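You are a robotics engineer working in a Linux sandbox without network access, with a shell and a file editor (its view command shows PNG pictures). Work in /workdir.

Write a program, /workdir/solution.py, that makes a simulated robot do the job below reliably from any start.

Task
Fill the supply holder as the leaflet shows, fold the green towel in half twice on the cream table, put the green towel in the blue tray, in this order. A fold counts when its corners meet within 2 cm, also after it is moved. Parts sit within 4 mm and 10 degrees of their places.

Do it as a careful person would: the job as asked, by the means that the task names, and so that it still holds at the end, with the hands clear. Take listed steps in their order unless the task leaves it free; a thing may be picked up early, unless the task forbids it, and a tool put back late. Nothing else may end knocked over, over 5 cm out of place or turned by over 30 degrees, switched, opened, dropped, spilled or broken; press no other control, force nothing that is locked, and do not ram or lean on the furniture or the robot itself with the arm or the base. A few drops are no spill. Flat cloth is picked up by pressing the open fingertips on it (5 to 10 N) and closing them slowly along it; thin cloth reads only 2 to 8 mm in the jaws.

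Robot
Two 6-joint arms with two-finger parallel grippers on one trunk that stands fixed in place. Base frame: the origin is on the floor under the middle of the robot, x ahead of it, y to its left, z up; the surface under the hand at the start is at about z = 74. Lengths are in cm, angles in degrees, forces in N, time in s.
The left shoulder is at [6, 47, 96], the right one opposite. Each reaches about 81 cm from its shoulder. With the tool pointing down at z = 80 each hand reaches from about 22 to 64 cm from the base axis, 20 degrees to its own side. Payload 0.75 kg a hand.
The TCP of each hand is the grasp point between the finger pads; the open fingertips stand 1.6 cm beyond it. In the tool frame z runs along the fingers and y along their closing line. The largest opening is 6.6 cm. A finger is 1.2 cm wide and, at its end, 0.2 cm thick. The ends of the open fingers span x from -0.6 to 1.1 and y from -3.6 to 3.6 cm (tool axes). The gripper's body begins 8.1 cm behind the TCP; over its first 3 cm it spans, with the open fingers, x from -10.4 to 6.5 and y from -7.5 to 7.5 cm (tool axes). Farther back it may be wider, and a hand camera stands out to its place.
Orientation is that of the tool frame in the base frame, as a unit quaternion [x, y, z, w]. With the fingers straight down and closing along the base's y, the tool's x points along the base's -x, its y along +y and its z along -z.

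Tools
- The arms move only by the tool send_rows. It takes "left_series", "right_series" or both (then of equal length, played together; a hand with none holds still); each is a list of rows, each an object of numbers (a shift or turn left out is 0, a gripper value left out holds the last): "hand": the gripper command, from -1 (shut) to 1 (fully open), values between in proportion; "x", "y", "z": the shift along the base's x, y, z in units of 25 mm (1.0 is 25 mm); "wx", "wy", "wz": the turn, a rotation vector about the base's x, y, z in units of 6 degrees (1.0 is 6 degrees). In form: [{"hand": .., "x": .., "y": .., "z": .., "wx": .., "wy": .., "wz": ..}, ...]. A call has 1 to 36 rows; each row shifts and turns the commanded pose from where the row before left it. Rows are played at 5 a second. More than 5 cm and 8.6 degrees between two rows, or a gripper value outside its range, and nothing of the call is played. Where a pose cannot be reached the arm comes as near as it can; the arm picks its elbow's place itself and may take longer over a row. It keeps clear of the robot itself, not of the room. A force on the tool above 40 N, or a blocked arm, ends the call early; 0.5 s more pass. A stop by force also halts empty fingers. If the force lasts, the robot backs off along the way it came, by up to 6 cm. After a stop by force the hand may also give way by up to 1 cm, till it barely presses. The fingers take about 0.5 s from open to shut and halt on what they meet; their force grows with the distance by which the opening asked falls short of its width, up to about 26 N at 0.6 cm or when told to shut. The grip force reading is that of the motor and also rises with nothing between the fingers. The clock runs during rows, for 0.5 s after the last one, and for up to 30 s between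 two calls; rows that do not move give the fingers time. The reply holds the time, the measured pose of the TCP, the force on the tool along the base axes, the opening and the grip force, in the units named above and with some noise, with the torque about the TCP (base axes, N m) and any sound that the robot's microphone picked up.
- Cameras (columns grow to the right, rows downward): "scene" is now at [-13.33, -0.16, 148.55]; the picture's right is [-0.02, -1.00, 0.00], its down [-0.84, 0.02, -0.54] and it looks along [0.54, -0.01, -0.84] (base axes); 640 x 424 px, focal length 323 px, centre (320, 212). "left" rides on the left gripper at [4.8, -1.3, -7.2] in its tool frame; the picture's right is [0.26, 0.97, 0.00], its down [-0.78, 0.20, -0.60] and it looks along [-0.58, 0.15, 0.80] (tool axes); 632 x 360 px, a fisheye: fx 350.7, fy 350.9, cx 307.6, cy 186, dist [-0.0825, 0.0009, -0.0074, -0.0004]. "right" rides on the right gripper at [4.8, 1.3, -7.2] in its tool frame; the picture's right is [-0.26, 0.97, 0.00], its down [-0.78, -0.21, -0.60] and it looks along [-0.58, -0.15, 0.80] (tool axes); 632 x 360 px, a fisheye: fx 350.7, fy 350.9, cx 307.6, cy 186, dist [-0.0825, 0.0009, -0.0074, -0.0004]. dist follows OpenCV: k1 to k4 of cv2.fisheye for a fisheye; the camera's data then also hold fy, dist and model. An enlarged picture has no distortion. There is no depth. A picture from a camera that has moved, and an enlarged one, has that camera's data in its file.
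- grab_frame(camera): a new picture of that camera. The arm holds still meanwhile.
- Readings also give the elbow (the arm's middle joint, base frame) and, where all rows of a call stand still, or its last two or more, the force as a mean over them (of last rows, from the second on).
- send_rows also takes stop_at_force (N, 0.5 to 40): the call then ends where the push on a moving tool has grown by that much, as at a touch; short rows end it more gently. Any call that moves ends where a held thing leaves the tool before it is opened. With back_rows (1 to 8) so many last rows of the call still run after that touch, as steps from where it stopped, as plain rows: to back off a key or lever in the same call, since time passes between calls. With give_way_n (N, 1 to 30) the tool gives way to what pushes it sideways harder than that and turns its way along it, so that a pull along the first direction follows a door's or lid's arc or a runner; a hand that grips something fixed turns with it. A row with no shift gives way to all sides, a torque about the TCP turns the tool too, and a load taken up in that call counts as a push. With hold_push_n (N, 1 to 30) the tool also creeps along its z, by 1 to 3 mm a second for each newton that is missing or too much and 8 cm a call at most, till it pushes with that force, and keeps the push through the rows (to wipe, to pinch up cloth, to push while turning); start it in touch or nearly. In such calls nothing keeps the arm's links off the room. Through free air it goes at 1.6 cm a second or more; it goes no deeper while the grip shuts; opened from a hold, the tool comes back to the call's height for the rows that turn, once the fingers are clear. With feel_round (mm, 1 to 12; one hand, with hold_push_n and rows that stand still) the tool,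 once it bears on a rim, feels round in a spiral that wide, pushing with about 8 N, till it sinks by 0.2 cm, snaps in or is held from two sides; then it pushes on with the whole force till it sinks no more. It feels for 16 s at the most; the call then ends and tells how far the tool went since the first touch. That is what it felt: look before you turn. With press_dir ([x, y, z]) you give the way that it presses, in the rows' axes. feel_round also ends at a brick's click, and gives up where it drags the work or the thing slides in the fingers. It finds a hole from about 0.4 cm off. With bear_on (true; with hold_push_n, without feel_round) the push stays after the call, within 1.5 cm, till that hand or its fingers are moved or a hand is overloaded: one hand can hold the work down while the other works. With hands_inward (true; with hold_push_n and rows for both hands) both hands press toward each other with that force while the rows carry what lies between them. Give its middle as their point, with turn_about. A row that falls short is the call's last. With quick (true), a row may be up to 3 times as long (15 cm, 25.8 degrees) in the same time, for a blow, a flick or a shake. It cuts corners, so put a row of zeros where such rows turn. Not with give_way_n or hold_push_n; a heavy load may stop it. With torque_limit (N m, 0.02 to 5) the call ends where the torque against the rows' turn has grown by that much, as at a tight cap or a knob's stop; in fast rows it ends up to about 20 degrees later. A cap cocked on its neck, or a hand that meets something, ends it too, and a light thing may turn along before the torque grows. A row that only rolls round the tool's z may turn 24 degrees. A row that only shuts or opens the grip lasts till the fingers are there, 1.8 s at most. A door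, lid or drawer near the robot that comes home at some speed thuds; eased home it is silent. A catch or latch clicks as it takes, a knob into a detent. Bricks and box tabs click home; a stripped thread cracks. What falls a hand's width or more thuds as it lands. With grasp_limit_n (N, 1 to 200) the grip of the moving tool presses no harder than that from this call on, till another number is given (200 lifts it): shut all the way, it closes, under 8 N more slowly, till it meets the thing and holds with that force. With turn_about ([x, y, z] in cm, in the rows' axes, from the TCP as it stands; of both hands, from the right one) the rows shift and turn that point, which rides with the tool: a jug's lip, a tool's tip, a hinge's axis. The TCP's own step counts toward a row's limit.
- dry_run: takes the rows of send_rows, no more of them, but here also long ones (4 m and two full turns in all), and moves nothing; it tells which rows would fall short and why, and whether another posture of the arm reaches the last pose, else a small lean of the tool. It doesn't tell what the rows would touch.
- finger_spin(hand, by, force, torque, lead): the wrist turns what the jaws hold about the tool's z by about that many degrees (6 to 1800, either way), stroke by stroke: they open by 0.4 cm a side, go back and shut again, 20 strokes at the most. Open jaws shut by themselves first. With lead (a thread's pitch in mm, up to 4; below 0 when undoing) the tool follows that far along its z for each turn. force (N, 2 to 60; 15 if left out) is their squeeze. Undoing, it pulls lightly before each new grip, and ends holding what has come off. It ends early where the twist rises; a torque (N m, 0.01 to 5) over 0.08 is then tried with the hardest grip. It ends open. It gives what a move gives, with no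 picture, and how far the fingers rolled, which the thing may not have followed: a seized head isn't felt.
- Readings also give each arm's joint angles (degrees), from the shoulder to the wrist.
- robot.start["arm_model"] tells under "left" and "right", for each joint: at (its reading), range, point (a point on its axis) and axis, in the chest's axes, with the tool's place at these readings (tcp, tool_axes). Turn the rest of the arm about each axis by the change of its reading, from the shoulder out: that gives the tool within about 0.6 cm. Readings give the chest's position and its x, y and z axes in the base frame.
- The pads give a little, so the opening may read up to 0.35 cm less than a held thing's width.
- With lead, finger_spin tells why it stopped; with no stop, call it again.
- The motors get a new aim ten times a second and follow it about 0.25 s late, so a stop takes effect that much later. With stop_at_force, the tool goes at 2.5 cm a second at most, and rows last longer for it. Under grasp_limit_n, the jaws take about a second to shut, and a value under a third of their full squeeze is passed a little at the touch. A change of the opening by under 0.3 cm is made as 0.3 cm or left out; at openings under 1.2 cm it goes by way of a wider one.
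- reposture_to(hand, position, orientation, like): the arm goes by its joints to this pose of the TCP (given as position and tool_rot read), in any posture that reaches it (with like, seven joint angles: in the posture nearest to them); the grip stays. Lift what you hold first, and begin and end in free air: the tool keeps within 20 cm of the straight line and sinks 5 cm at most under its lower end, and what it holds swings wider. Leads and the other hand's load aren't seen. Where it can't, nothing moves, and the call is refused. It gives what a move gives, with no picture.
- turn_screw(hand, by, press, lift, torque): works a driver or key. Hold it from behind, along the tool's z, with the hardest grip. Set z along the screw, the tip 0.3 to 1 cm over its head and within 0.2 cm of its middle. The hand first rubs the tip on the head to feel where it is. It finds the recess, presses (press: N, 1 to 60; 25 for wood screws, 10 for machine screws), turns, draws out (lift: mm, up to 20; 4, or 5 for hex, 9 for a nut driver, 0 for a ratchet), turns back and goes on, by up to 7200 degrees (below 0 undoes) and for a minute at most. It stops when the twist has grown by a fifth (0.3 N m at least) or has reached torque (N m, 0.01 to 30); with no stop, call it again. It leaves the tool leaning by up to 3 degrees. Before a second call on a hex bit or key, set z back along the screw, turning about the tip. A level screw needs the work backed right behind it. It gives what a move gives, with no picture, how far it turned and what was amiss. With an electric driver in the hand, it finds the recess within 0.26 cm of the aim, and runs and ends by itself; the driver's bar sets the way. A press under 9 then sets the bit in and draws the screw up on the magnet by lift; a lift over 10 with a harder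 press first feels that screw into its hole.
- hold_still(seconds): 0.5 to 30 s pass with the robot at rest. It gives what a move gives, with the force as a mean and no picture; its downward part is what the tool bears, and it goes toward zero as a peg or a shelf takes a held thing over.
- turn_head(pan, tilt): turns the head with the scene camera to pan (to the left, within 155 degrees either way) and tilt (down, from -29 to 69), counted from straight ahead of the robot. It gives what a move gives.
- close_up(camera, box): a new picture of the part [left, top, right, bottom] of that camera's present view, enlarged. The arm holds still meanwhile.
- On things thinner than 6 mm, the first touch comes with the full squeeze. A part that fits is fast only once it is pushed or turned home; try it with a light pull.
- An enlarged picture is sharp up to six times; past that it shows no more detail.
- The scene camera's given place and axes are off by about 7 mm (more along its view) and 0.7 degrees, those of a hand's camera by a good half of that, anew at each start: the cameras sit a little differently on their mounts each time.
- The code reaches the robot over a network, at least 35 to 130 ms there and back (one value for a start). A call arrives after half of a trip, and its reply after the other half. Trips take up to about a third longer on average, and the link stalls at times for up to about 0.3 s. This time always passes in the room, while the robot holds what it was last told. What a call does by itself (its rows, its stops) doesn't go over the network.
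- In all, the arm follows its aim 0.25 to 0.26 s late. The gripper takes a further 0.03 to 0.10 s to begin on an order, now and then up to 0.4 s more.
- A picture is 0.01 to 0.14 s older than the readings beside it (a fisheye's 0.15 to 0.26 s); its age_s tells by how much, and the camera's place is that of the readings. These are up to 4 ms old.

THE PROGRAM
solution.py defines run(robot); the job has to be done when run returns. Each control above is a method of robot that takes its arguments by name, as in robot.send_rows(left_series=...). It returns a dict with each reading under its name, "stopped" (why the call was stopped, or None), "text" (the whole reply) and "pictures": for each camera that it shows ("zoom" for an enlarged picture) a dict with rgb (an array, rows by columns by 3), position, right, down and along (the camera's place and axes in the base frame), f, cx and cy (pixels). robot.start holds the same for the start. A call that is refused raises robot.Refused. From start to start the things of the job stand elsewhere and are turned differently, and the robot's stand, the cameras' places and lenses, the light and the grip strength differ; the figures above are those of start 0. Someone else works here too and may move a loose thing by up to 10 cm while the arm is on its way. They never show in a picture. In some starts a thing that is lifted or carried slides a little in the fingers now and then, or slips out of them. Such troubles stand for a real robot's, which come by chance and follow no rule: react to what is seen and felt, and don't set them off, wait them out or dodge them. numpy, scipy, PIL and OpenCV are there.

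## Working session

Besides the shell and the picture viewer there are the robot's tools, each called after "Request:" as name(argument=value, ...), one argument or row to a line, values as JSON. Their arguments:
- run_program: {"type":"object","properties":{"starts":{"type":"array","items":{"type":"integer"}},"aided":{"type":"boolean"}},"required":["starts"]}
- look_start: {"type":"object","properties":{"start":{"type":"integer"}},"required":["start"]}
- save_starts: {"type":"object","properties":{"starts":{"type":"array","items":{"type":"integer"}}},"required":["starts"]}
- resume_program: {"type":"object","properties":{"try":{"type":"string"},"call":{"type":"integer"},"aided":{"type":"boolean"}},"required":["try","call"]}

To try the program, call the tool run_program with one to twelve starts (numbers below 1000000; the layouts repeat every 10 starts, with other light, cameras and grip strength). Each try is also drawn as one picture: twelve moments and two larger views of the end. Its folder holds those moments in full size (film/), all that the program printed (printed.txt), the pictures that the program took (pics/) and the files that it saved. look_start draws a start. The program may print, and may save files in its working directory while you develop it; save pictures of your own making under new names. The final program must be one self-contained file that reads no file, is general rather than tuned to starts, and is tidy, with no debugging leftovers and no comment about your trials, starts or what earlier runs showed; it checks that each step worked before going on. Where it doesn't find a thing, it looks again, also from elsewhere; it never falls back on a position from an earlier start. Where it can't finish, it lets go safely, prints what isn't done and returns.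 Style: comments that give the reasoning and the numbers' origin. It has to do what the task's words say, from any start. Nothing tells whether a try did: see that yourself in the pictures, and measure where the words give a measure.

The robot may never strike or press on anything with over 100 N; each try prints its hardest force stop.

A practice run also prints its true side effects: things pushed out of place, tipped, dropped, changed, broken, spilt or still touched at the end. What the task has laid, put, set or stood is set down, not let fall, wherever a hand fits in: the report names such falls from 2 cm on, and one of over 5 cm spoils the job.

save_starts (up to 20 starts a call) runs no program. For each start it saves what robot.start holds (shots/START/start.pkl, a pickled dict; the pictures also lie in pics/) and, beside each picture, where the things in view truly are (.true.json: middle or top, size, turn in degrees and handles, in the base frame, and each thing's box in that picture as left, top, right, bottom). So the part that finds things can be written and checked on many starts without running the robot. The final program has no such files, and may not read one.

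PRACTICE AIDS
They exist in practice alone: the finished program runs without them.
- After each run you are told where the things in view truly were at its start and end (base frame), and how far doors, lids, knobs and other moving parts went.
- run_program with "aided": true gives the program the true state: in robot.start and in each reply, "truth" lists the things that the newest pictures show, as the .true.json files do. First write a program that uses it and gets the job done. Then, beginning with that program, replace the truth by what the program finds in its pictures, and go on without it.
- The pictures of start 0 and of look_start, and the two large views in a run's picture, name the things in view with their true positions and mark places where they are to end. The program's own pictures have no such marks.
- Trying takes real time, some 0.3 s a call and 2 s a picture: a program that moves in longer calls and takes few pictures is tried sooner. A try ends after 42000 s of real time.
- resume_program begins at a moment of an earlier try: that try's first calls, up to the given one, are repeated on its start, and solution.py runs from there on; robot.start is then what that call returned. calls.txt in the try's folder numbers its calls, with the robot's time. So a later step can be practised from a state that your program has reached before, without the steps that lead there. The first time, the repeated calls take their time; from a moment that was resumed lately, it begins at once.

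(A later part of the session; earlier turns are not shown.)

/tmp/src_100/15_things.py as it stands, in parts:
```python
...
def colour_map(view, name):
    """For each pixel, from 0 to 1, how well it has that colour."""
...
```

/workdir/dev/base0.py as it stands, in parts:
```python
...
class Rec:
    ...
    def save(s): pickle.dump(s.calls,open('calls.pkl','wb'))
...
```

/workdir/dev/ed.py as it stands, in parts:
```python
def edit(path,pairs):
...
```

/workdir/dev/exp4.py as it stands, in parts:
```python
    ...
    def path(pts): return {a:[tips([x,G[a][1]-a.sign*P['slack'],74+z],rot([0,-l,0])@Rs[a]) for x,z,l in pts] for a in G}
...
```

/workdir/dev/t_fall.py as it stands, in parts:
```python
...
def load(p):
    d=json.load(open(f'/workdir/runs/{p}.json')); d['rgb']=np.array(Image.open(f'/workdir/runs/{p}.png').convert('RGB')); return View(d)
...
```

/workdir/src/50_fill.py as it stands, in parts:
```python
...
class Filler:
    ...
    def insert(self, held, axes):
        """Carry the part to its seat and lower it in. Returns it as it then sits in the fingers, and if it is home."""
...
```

View /tmp/m.png

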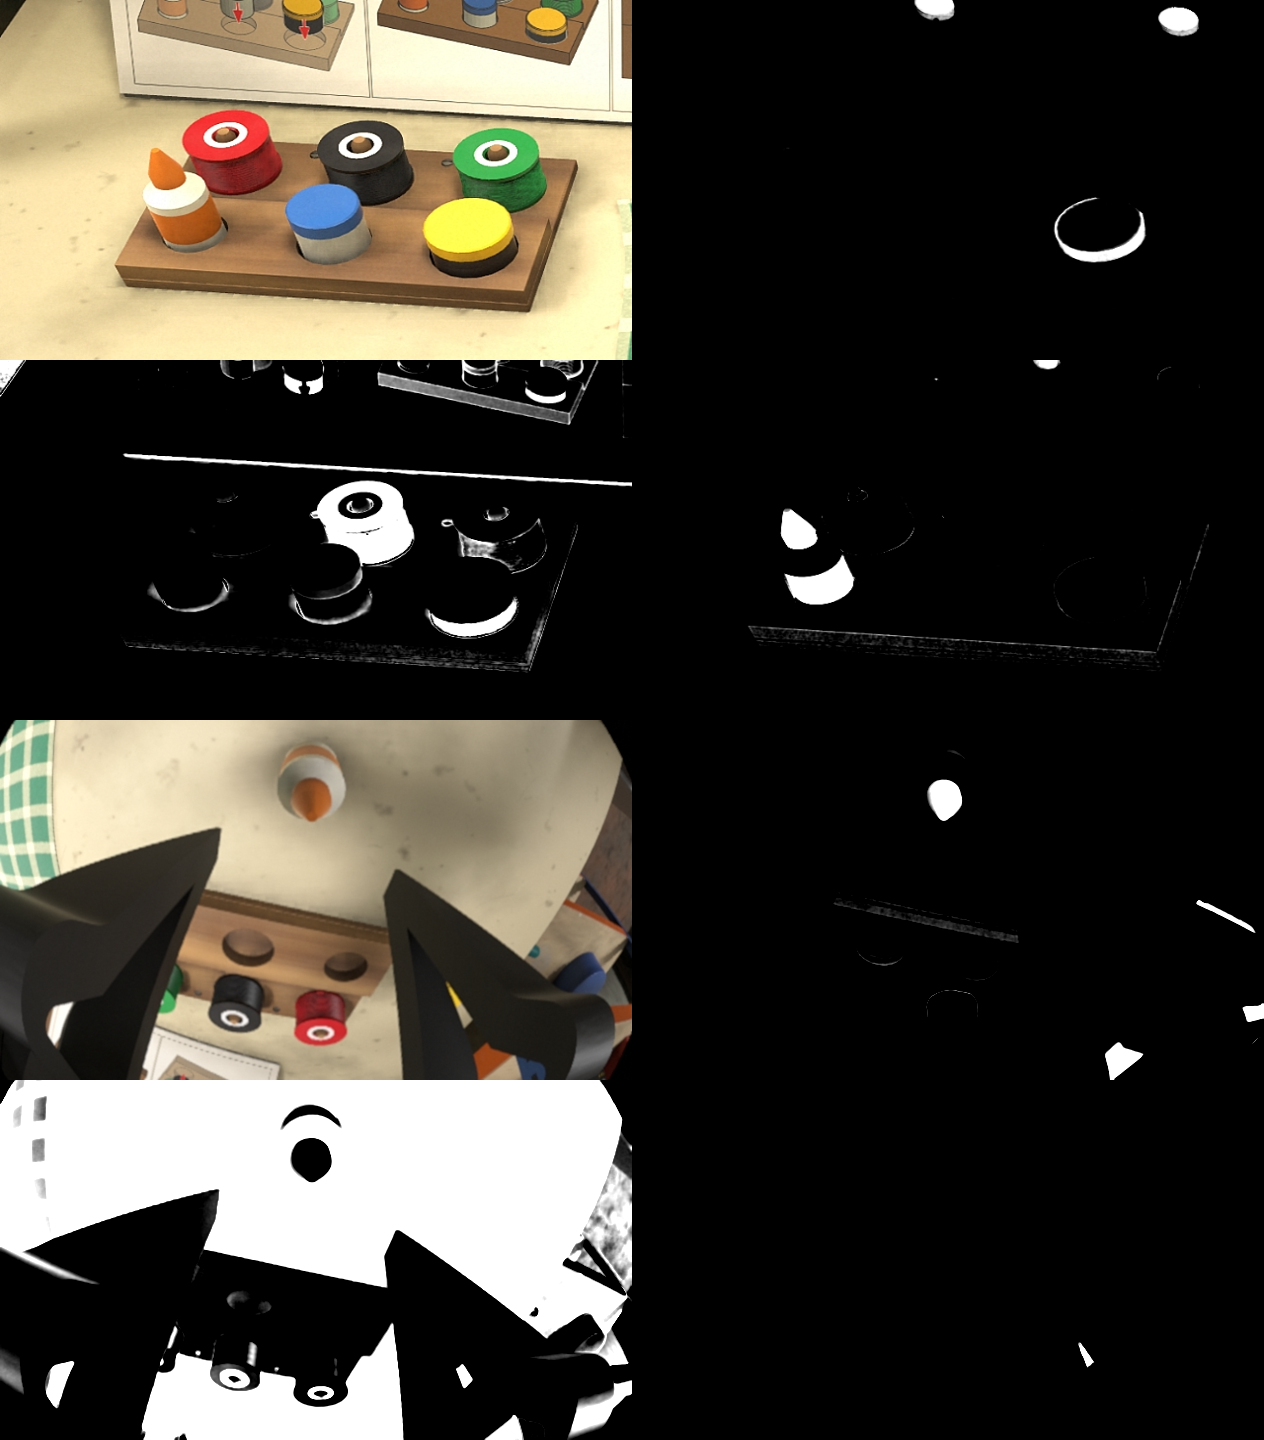

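```bash
cd /workdir && cat src/15_things* && cat /tmp/t31.py && wc -l src/* && cat build.sh
```

```text
# ---------------------------------------------------------------- shapes of the things

class Solid:
    """A rigid thing with a pose; subclasses give its shape in its own axes."""

    def __init__(self, pos, axes=np.eye(3)):
        self.pos, self.axes = np.array(pos, float), axes

    def local(self, points):
        return (points - self.pos) @ self.axes

    def world(self, points):
        return self.pos + np.asarray(points, float) @ self.axes.T

    def posed(self, pos, axes):
        thing = copy.copy(self)
        thing.pos, thing.axes = np.array(pos, float), axes
        return thing

    def moved(self, change, pivot):
        turn = rot(change[:3])
        return self.posed(pivot + turn @ (self.pos - pivot) + change[3:], turn @ self.axes)

    def in_hand(self, tcp, axes):
        """The thing in the axes of a tool at this pose."""
        return self.posed(axes.T @ (self.pos - tcp), axes.T @ self.axes)

    def levelled(self):
        """The thing flat on the table, with the same heading."""
        return self.posed(at(self.pos, TABLE), rot([0, 0, heading(self.axes[:, 0])]))

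    def distance(self, points):
        """Signed distance of points from the surface (a lower bound off the corners)."""
        return self.gap(self.local(points))


class TableTop(Solid):
    def gap(self, points):
        return points[..., 2]


def box_gap(points, low, high):
    return np.maximum(np.subtract(low, points), points - high).max(-1)


def line(a, b, step=0.3):
    """Points along an edge, ends left out, each with the edge's direction."""
    a, b = np.array(a, float), np.array(b, float)
    count = max(int(norm(b - a) / step), 1)
    points = a + (np.arange(count)[:, None] + 0.5) / count * (b - a)
    return np.hstack([points, np.tile(unit(b - a), (count, 1))])


def ring(centre, radius, step=0.25):
    a = np.linspace(0, 2 * np.pi, max(int(2 * np.pi * radius / step), 8), endpoint=False)
    out, along = np.c_[np.cos(a), np.sin(a), 0 * a], np.c_[-np.sin(a), np.cos(a), 0 * a]
    return np.hstack([np.array(centre) + radius * out, along])


def flanks(foot, lower, upper, eye):
    """The two outlines, seen from eye, of an upright cone between the rings lower and upper (height, radius)."""
    (z0, r0), (z1, r1) = lower, upper
    towards = eye - at(foot, 0)
    slope = (r1 - r0) / (z1 - z0)
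    cosine = (r0 + slope * (towards[2] - z0)) / max(norm(towards[:2]), 1e-6)
    if abs(cosine) >= 1:
        return []
    ways = [rot([0, 0, s * np.degrees(np.arccos(cosine))]) @ unit(at(towards, 0)) for s in (-1, 1)]
    return [line(at(foot, z0) + r0 * way, at(foot, z1) + r1 * way, 0.2) for way in ways]


class Part(Solid):
    """A round part, its origin in the middle of its foot. Its profile runs from the foot's rim up and then
    in over the top, as (height, radius, colour of the band that ends there)."""

    def __init__(self, name, colour, profile):
        super().__init__(np.zeros(3))
        self.name, self.colour, self.profile = name, colour, profile
        self.height, self.radius = max(p[0] for p in profile), max(p[1] for p in profile)
        self.top_radius = max(p[1] for p in profile if p[0] == self.height)
        self.bands = [(a[:2], b[:2], b[2]) for a, b in zip(profile, profile[1:])]
        self.waist = min(self.height / 2, 2.9)   # the middle of its round body
        self.is_spool = name.endswith("spool")

    @property
    def middle(self):
        return self.world([0, 0, self.waist])

    @property
    def tilt(self):
        return np.degrees(np.arccos(np.clip(self.axes[2, 2], -1, 1)))

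    def rims(self, colour=None):
        """Points round its rims, or those of the bands of one colour, as it is now placed."""
        rims = {rim for a, b, own in self.bands if colour in (None, own) for rim in (a, b)}
        return self.world(np.vstack([ring([0, 0, z], r, 0.8)[:, :3] for z, r in sorted(rims) if r > 0]))

    def gap(self, points):
        side = [p for a, b, _ in self.bands if b[0] > a[0] for p in (a, b)]
        z = points[..., 2]
        radius = np.interp(z, [p[0] for p in side], [p[1] for p in side])
        return np.maximum(norm(points[..., :2]) - radius, np.maximum(-z, z - self.height))

    def edges(self, eye):
        found = [ring([0, 0, z], r) for z, r, _ in self.profile if r > 0]
        return np.vstack(found + [e for a, b, _ in self.bands if b[0] > a[0] for e in flanks([0, 0], a, b, eye)])

    def patches(self):
        """Sample points of the surface with their normals, areas and colours, and the number of their zone:
        bands of one colour that adjoin are one zone. Grey takes on the table's tint unless it faces upward."""
        out = []
        for zone, (colour, bands) in enumerate(itertools.groupby(self.bands, key=lambda band: band[2])):
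            for (z0, r0), (z1, r1), _ in bands if colour else ():
                length = np.hypot(z1 - z0, r1 - r0)
                rings = int(np.ceil(length / 0.9))
                for t, way in itertools.product((np.arange(rings) + 0.5) / rings, ring([0, 0, 0], 1, 0.6)[:, :3]):
                    z, r = z0 + t * (z1 - z0), r0 + t * (r1 - r0)
                    normal = (way * (z1 - z0) - UP * (r1 - r0)) / length
                    if colour != "grey" or self.axes[2] @ normal > 0.5:
                        out.append((way * r + UP * z, normal, r * length / rings, colour, zone))
        return [np.array(column) for column in zip(*out)]


def spool(colour):
    return Part(f"{colour} spool", colour, [(0, 2.2, None), (3.0, 2.2, colour), (3.0, 1.11, colour),
                                            (3.0, 0.69, "white"), (3.0, 0, None)])


# The supplies in the order of the leaflet's steps; sizes as measured in close pictures.
PARTS = [spool("red"), spool("black"), spool("green"),
         Part("glue bottle", "orange", [(0, 1.45, None), (1.5, 1.5, None), (3.94, 1.5, "orange"), (4.58, 1.5, None),
                                        (5.37, 0.8, "white"), (6.06, 0.8, "orange"), (7.8, 0.19, "orange"),
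                                        (7.8, 0, None)]),
         Part("grease pot", "yellow", [(0, 2.07, None), (2.36, 2.14, "black"), (3.3, 2.15, "yellow"),
                                       (3.3, 0, "yellow")]),
         Part("fuse jar", "blue", [(0, 1.71, None), (3.22, 1.78, "grey"), (4.2, 1.8, "blue"), (4.2, 0, "blue")])]


class Holder(Solid):
    """The supply holder, its origin at the middle of its front foot edge and x towards its back: a plate
    with a raised rail of three pockets in front and three pegs behind (measured in close pictures)."""

    WIDTH, DEPTH, FLOOR = 20.93, 12.0, 0.8
    RAIL_DEPTH, RAIL_TOP = 5.8, 1.95
    POCKETS = [(2.92, 7.25, 1.62), (2.92, 0, 1.88), (2.92, -7.25, 2.23)]   # x, y, radius; left to right
    PEGS = [(9.25, 7.25, 0.5), (9.25, 0, 0.5), (9.25, -7.25, 0.5)]
    PEG_TOP, PEG_TAPER = 4.21, 0.6

    def gap(self, points):
        half, z = self.WIDTH / 2, points[..., 2]
        plate = box_gap(points, [0, -half, 0], [self.DEPTH, half, self.FLOOR])
        rail = box_gap(points, [0, -half, 0], [self.RAIL_DEPTH, half, self.RAIL_TOP])
        for x, y, r in self.POCKETS:
            rail = np.maximum(rail, r - norm(points[..., :2] - [x, y]))
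        pegs = [np.maximum(norm(points[..., :2] - [x, y]) - r, z - self.PEG_TOP) for x, y, r in self.PEGS]
        return np.min([plate, rail] + pegs, axis=0)

    def edges(self, eye):
        half, back, rail, floor, top = self.WIDTH / 2, self.DEPTH, self.RAIL_DEPTH, self.FLOOR, self.RAIL_TOP
        found = [line([x, -half, z], [x, half, z]) for x, z in ((0, 0), (0, top), (rail, top), (back, floor))]
        for y in (-half, half):
            found += [line([x0, y, z], [x1, y, z]) for x0, x1, z in ((0, rail, top), (rail, back, floor), (0, back, 0))]
        for x, y, r in self.POCKETS:
            found += [ring([x, y, top], r), ring([x, y, floor], r)]
        for x, y, r in self.PEGS:
            found += flanks([x, y], (floor, r), (self.PEG_TOP - self.PEG_TAPER, r), eye) + [ring([x, y, floor], r)]
        return np.vstack(found)


class Tray(Solid):
    """The blue tray, its origin in the middle of its foot and x along its length."""

    HALF, HEIGHT, WALL, FLOOR = np.array([13.0, 10.0]), 3.5, 0.3, 0.4

    def gap(self, points):
        hollow = box_gap(points, at(self.WALL - self.HALF, self.FLOOR), at(self.HALF - self.WALL, 99))
        return np.maximum(box_gap(points, at(-self.HALF, 0), at(self.HALF, self.HEIGHT)), -hollow)

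    def edges(self, eye):
        corners = self.HALF * [[1, 1], [1, -1], [-1, -1], [-1, 1], [1, 1]]
        return np.vstack([line(at(a, z), at(b, z), 0.5) for a, b in zip(corners, corners[1:]) for z in (0, self.HEIGHT)])


# ---------------------------------------------------------------- seeing

# Hue (degrees), saturation and brightness (table = 1) of each colour, once the picture is balanced on the table.
COLOURS = {"red": ((-25, 10), (0.42, 2), (0.2, 9)), "orange": ((15, 34), (0.6, 2), (0.3, 9)),
           "yellow": ((38, 58), (0.56, 2), (0.4, 9)), "green": ((100, 170), (0.3, 2), (0.12, 9)),
           "blue": ((198, 238), (0.33, 2), (0.15, 9)), "wood": ((17, 38), (0.4, 0.7), (0.25, 1.0)),
           "black": ((-99, 999), (-1, 0.5), (-1, 0.42)), "white": ((-99, 999), (-1, 0.19), (0.6, 9)),
           "grey": ((-99, 999), (-1, 0.17), (0.35, 9)), "cream": ((28, 62), (0.15, 0.37), (0.55, 1.5)),
           "shaded white": ((-99, 999), (-1, 0.38), (0.36, 9)), "shaded black": ((-99, 999), (-1, 2), (-1, 0.2))}
CREAM, PAPER = np.array([1.0, 0.93, 0.75]), np.array([1.1, 1.05, 0.96])   # table and leaflet in the same light


def table_colour(view):
    """Exposure and colour cast differ between pictures; the bare table is the commonest bright, pale tint."""
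    uv = np.dstack(np.meshgrid(np.arange(0, view.size[0], 4), np.arange(0, view.size[1], 4)))
    rgb = blur(view.rgb, 1.5)[::4, ::4] + 1
    hue, saturation, value = cv2.cvtColor(rgb, cv2.COLOR_RGB2HSV).transpose(2, 0, 1)
    pale = (saturation < 0.46) & (value > 40) & (view.rays(uv)[..., 2] < -0.6)   # flatter rays meet the wall
    if pale.sum() < 60:
        return 160 * CREAM
    # Yellowish tints are preferred to the leaflet's white, but a cold cast turns the table white, too.
    weights = np.where((hue > 25) & (hue < 100) & (saturation > 0.09), 1, 0.3) * rgb[..., 1] ** 2
    rgb, tints = rgb[pale], np.log(rgb[pale][:, ::2] / rgb[pale][:, 1:2])
    alike = norm(tints[::len(tints) // 200 + 1, None] - tints) < 0.07
    rgb = rgb[alike[np.argmax(alike @ weights[pale])]]
    return np.median(rgb[rgb[:, 1] >= np.percentile(rgb[:, 1], 30)], axis=0)


def colour_map(view, name):
    """For each pixel, from 0 to 1, how well it has that colour."""
    if name not in view.maps:
        if "hsv" not in view.maps:
            balanced = blur(view.rgb, 0.7) * (CREAM / view.maps.get("table", table_colour(view)))
            view.maps["hsv"] = cv2.cvtColor(balanced.astype(np.float32), cv2.COLOR_RGB2HSV)
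            view.maps["hsv"][..., 0] = (view.maps["hsv"][..., 0] + 60) % 360 - 60
        low, high = np.array(COLOURS[name], np.float32).T
        hsv = view.maps["hsv"]
        view.maps[name] = np.clip(0.5 + np.minimum(hsv - low, high - hsv) / np.float32([6, 0.1, 0.15]), 0, 1).prod(2)
    return view.maps[name]


def in_shade(view):
    """The view with wider bounds on white and black, for things that are under the hand or on their sides."""
    view = copy.copy(view)
    view.maps = {name: np.maximum(colour_map(view, name), colour_map(view, f"shaded {name}"))
                 for name in ("white", "black")}
    return view


def part_scores(view, part, feet, mask=None):
    """How well the picture shows the part, turned as it is now, with its foot at each of the places feet.

    1 is a full match of its colours with none of its main colour round about; mask marks hidden pixels.
    """
    points, normals, areas, colours, zones = part.patches()
    points, normals = feet[:, None] + points @ part.axes.T, normals @ part.axes.T
    weights = areas * np.clip((unit(view.pos - points) * normals).sum(2) - 0.15, 0, None)
    uv = view.project(points)
    whole = weights.sum(1) + 1e-6
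    weights = weights * view.inside(uv) * (1 if mask is None else 1 - sample(mask, uv))
    match = np.zeros(weights.shape)
    for colour in set(colours):
        match[:, colours == colour] = sample(colour_map(view, colour), uv[:, colours == colour])
    score = np.ones(len(feet))
    for zone in set(zones):  # each has to be there, however small; a hidden one tells nothing
        own = zones == zone
        score *= ((weights * match)[:, own].sum(1) + 0.007 * whole) / (weights[:, own].sum(1) + 0.01 * whole)
    halo = ring([0, 0, part.height], part.top_radius + 0.6, 0.8)[:, :3] @ part.axes.T
    outward, halo = unit(halo - halo.mean(0)), feet[:, None] + halo
    uv = view.project(halo)
    beyond = (((unit(view.pos - halo) * outward).sum(2) < 0) * view.inside(uv)
              * (1 if mask is None else 1 - sample(mask, uv)))
    spill = (sample(colour_map(view, part.colour), uv) * beyond).sum(1) / (beyond.sum(1) + 0.5)
    return score ** (1 / len(set(zones))) * (1 - spill) * (weights.sum(1) > 0.5 * whole)


def outline_scores(view, part, feet, mask=None):
    """As part_scores, for a part in any attitude: the picture also has to change all round the outline of its
    main colour. That tells a black part from its shadow, and a part's size and so its distance."""
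    uv, ways = view.project(feet[:, None] + part.rims(part.colour) - part.pos), ring([0, 0, 0], 1, 0.3)[:, :2]
    pixels = view.focal[0] / norm(feet - view.pos)[:, None, None]   # per cm
    hull = np.take_along_axis(uv, (uv @ ways.T).argmax(1)[..., None], axis=1)
    outer, inner = (np.hstack([side + t * (np.roll(side, 1, axis=1) - side) for t in (0, 0.33, 0.67)])
                    for side in (hull + 0.35 * pixels * ways, hull - 0.35 * pixels * ways))
    step = norm(np.log((sample(view.rgb, outer) + 10.0) / (sample(view.rgb, inner) + 10.0)))
    shown = view.inside(outer) * (1 if mask is None else 1 - sample(mask, outer))
    ended = (np.interp(step, [0.25, 0.6], [0, 1])
             * np.maximum(1 - sample(colour_map(view, part.colour), outer), step > 0.6))
    share = (ended * shown).sum(1) / (0.8 * shown.sum(1) + 0.2 * shown.shape[1])
    return part_scores(view, part, feet, mask) * share ** 1.5


def best_foot(view, part, feet, mask=None):
    """The best of these places for the part, refined between them, and its score."""
    scores = part_scores(view, part, feet, mask)
    fine = feet[np.argsort(scores)[-6:], None] + at(list(itertools.product(np.arange(-0.3, 0.31, 0.15), repeat=2)), 0)
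    scores = part_scores(view, part, fine.reshape(-1, 3), mask)
    return fine.reshape(-1, 3)[scores.argmax()], scores.max()


def edge_offsets(image, uv, normals, reach):
    """How far along its normal the nearest clear step of colour lies from each pixel; NaN where there is none."""
    steps = np.arange(-reach - 1, reach + 1.01, 0.5)
    across = uv[:, None] + steps[:, None] * normals[:, None]
    along = normals[:, None, ::-1] * [1, -1]
    profile = np.mean([sample(image, across + k * along) for k in (-1.5, 0, 1.5)], axis=0)
    slope, steps = norm(profile[:, 2:] - profile[:, :-2]), steps[1:-1]
    best, rows = np.argmax((slope * np.exp(-0.5 * (steps / reach) ** 2))[:, 1:-1], 1) + 1, np.arange(len(uv))
    a, b, c = (slope[rows, best + k] for k in (-1, 0, 1))
    offsets = steps[best] + 0.25 * np.clip((a - c) / (a - 2 * b + c - 1e-9), -1, 1)
    return np.where((b > 3.5) & (b >= a) & (b >= c), offsets, np.nan)


def seen_edges(view, thing, others=(), mask=None):
    """The thing's edge points that nothing hides in this picture: places, pixels, and the edges' normals there."""
    edges = thing.edges(thing.local(view.pos))
    points, tangents = thing.world(edges[:, :3]), edges[:, 3:] @ thing.axes.T
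    uv = view.project(points)
    sight = points[:, None] + unit(view.pos - points)[:, None] * np.geomspace(0.12, 11, 22)[:, None]
    clear = view.inside(uv, 5) & (thing.distance(sight).min(1) > -0.02)
    for other in others:
        clear &= other.distance(sight).min(1) > 0.15
    if mask is not None:
        clear &= sample(mask, uv) == 0
    along = unit(view.project(points + 0.01 * tangents) - uv)
    return points[clear], uv[clear], along[clear, ::-1] * [1, -1]


def align(view, thing, spread, reaches, pivot=None, start=None, others=(), mask=None):
    """Turn (about pivot) and shift a thing till its edges lie on the picture's.

    spread is how far each of the six may be expected to be off, reaches are the search widths in pixels.
    Returns the change and the share of the visible edge points that found an edge within 1.2 pixels.
    """
    pivot = thing.pos if pivot is None else pivot
    change, share = np.zeros(6) if start is None else np.array(start, float), 0.0
    image, prior = blur(view.rgb, 0.7), np.diag(1 / np.maximum(spread, 1e-3) ** 2)
    for reach in reaches:
        points, uv, normals = seen_edges(view, thing.moved(change, pivot), others, mask)
        if len(points) < 20:
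            return change, 0.0
        offsets = edge_offsets(image, uv, normals, reach)
        found = np.isfinite(offsets)
        arms = points - pivot - change[3:]
        moves = [np.cross(np.radians(e), arms) for e in np.eye(3)] + list(np.eye(3))
        slopes = np.column_stack([((view.project(points + 0.01 * m) - uv) * normals).sum(1) * 100 for m in moves])[found]
        step, offsets = np.zeros(6), offsets[found]
        for _ in range(6):  # Cauchy weights; neighbouring points err alike, so each counts for a tenth
            weights = 0.1 / ((0.2 * reach) ** 2 + (offsets - slopes @ step) ** 2)
            step = np.linalg.solve((slopes.T * weights) @ slopes + prior,
                                   (slopes.T * weights) @ offsets - prior @ change)
        change = change + step
        share = np.sum(np.abs(offsets - slopes @ step) < 1.2) / len(points)
    return change, share


def rough_shift(view, thing, span, others=(), mask=None):
    """The level shift, up to span cm, that lays most of the thing's edges on steps in the picture."""
    points, _, normals = seen_edges(view, thing, others, mask)
    shifts = at(list(itertools.product(np.arange(-span, span + 0.01, 0.2), repeat=2)), 0)
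    uv, image = view.project(points + shifts[:, None]), blur(view.rgb, 1.5)
    steps = np.minimum(norm(sample(image, uv + 2 * normals) - sample(image, uv - 2 * normals)), 25)
    steps = np.where(view.inside(uv, 4) & (True if mask is None else sample(mask, uv) == 0), steps, 8)
    return np.r_[0, 0, 0, shifts[steps.sum(1).argmax()]]


def blobs(mask, close=0, least=1):
    """Outer contours of a mask's patches, the largest first."""
    mask = cv2.morphologyEx(mask.astype(np.uint8), cv2.MORPH_CLOSE, disc(close))
    contours = cv2.findContours(mask, cv2.RETR_EXTERNAL, cv2.CHAIN_APPROX_NONE)[0]
    return sorted((c[:, 0] for c in contours if cv2.contourArea(c) >= least), key=lambda c: -cv2.contourArea(c))


def filled(contour, shape):
    return cv2.fillPoly(np.zeros(shape[:2], np.uint8), [np.round(contour).astype(np.int32)], 1)
exec(open('/workdir/dev/t_fall.py').read().split("if __name__")[0])
out=[]
for p,names in (('102_start518/pics/179_zoom',['yellow','black','orange']),('102_start527/pics/110_left',['orange','white','yellow'])):
    v=load(p); print(p,table_colour(v),v.size); ims=[v.rgb]+[np.dstack([(colour_map(in_shade(v) if 'left' in p else v,n)*255).astype(np.uint8)]*3) for n in names]
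    ims=[cv2.resize(i,(632,360)) for i in ims]
    out.append(np.vstack([np.hstack(ims[:2]),np.hstack(ims[2:])]))
Image.fromarray(np.vstack(out)).save('/tmp/m.png')
   142 src/10_geometry.py
   359 src/15_things.py
   319 src/20_robot.py
   131 src/30_calib.py
   262 src/40_survey.py
   449 src/50_fill.py
   388 src/60_cloth.py
    37 src/90_main.py
  2087 total
#!/bin/bash
# build.sh final | [CAL=file.pkl] build.sh [extra dev files...]: concatenates the sources into solution.py
cd /workdir
if [ "$1" = final ]; then cat src/*.py | python3 -c "
import sys
ded=None
for l in sys.stdin:
    ind=len(l)-len(l.lstrip())
    if l.rstrip().endswith('#DEV'):
        if l.split('#DEV')[0].rstrip().endswith(':'): ded=ind
        continue
    if ded is not None and l.strip() and ind>ded: l=l[4:]
    else: ded=None
    sys.stdout.write(l)" > solution.py
else cat src/*.py dev/devlib.py "$@" > solution.py; fi
if [ -n "$CAL" ]; then echo "CAL='$(base64 -w0 $CAL)'" >> solution.py; fi
python3 -c "import ast;ast.parse(open('solution.py').read())"
```

```bash
cd /workdir && cp -r src /tmp/src_102 && python3 - <<'E'
import sys; sys.path.insert(0,'dev')
from ed import edit
edit('src/15_things.py',[('"yellow": ((38, 58), (0.56, 2), (0.4, 9))','"yellow": ((38, 68), (0.56, 2), (0.4, 9))')])
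E
./build.sh && python3 /tmp/t31.py && python3 - <<'E'
exec(open('/workdir/dev/t_fall.py').read().split("if __name__")[0])
v=load('102_start527/pics/110_left'); colour_map(v,'orange')
h=v.maps['hsv']
import cv2
Image.fromarray(cv2.resize(v.rgb,None,fx=2,fy=2)).save('/tmp/m2.png')
E
```

```text
102_start518/pics/179_zoom [254.43 232.54 176.65] [640 424]
102_start527/pics/110_left [199.43 184.16 152.09] [632 360]
```

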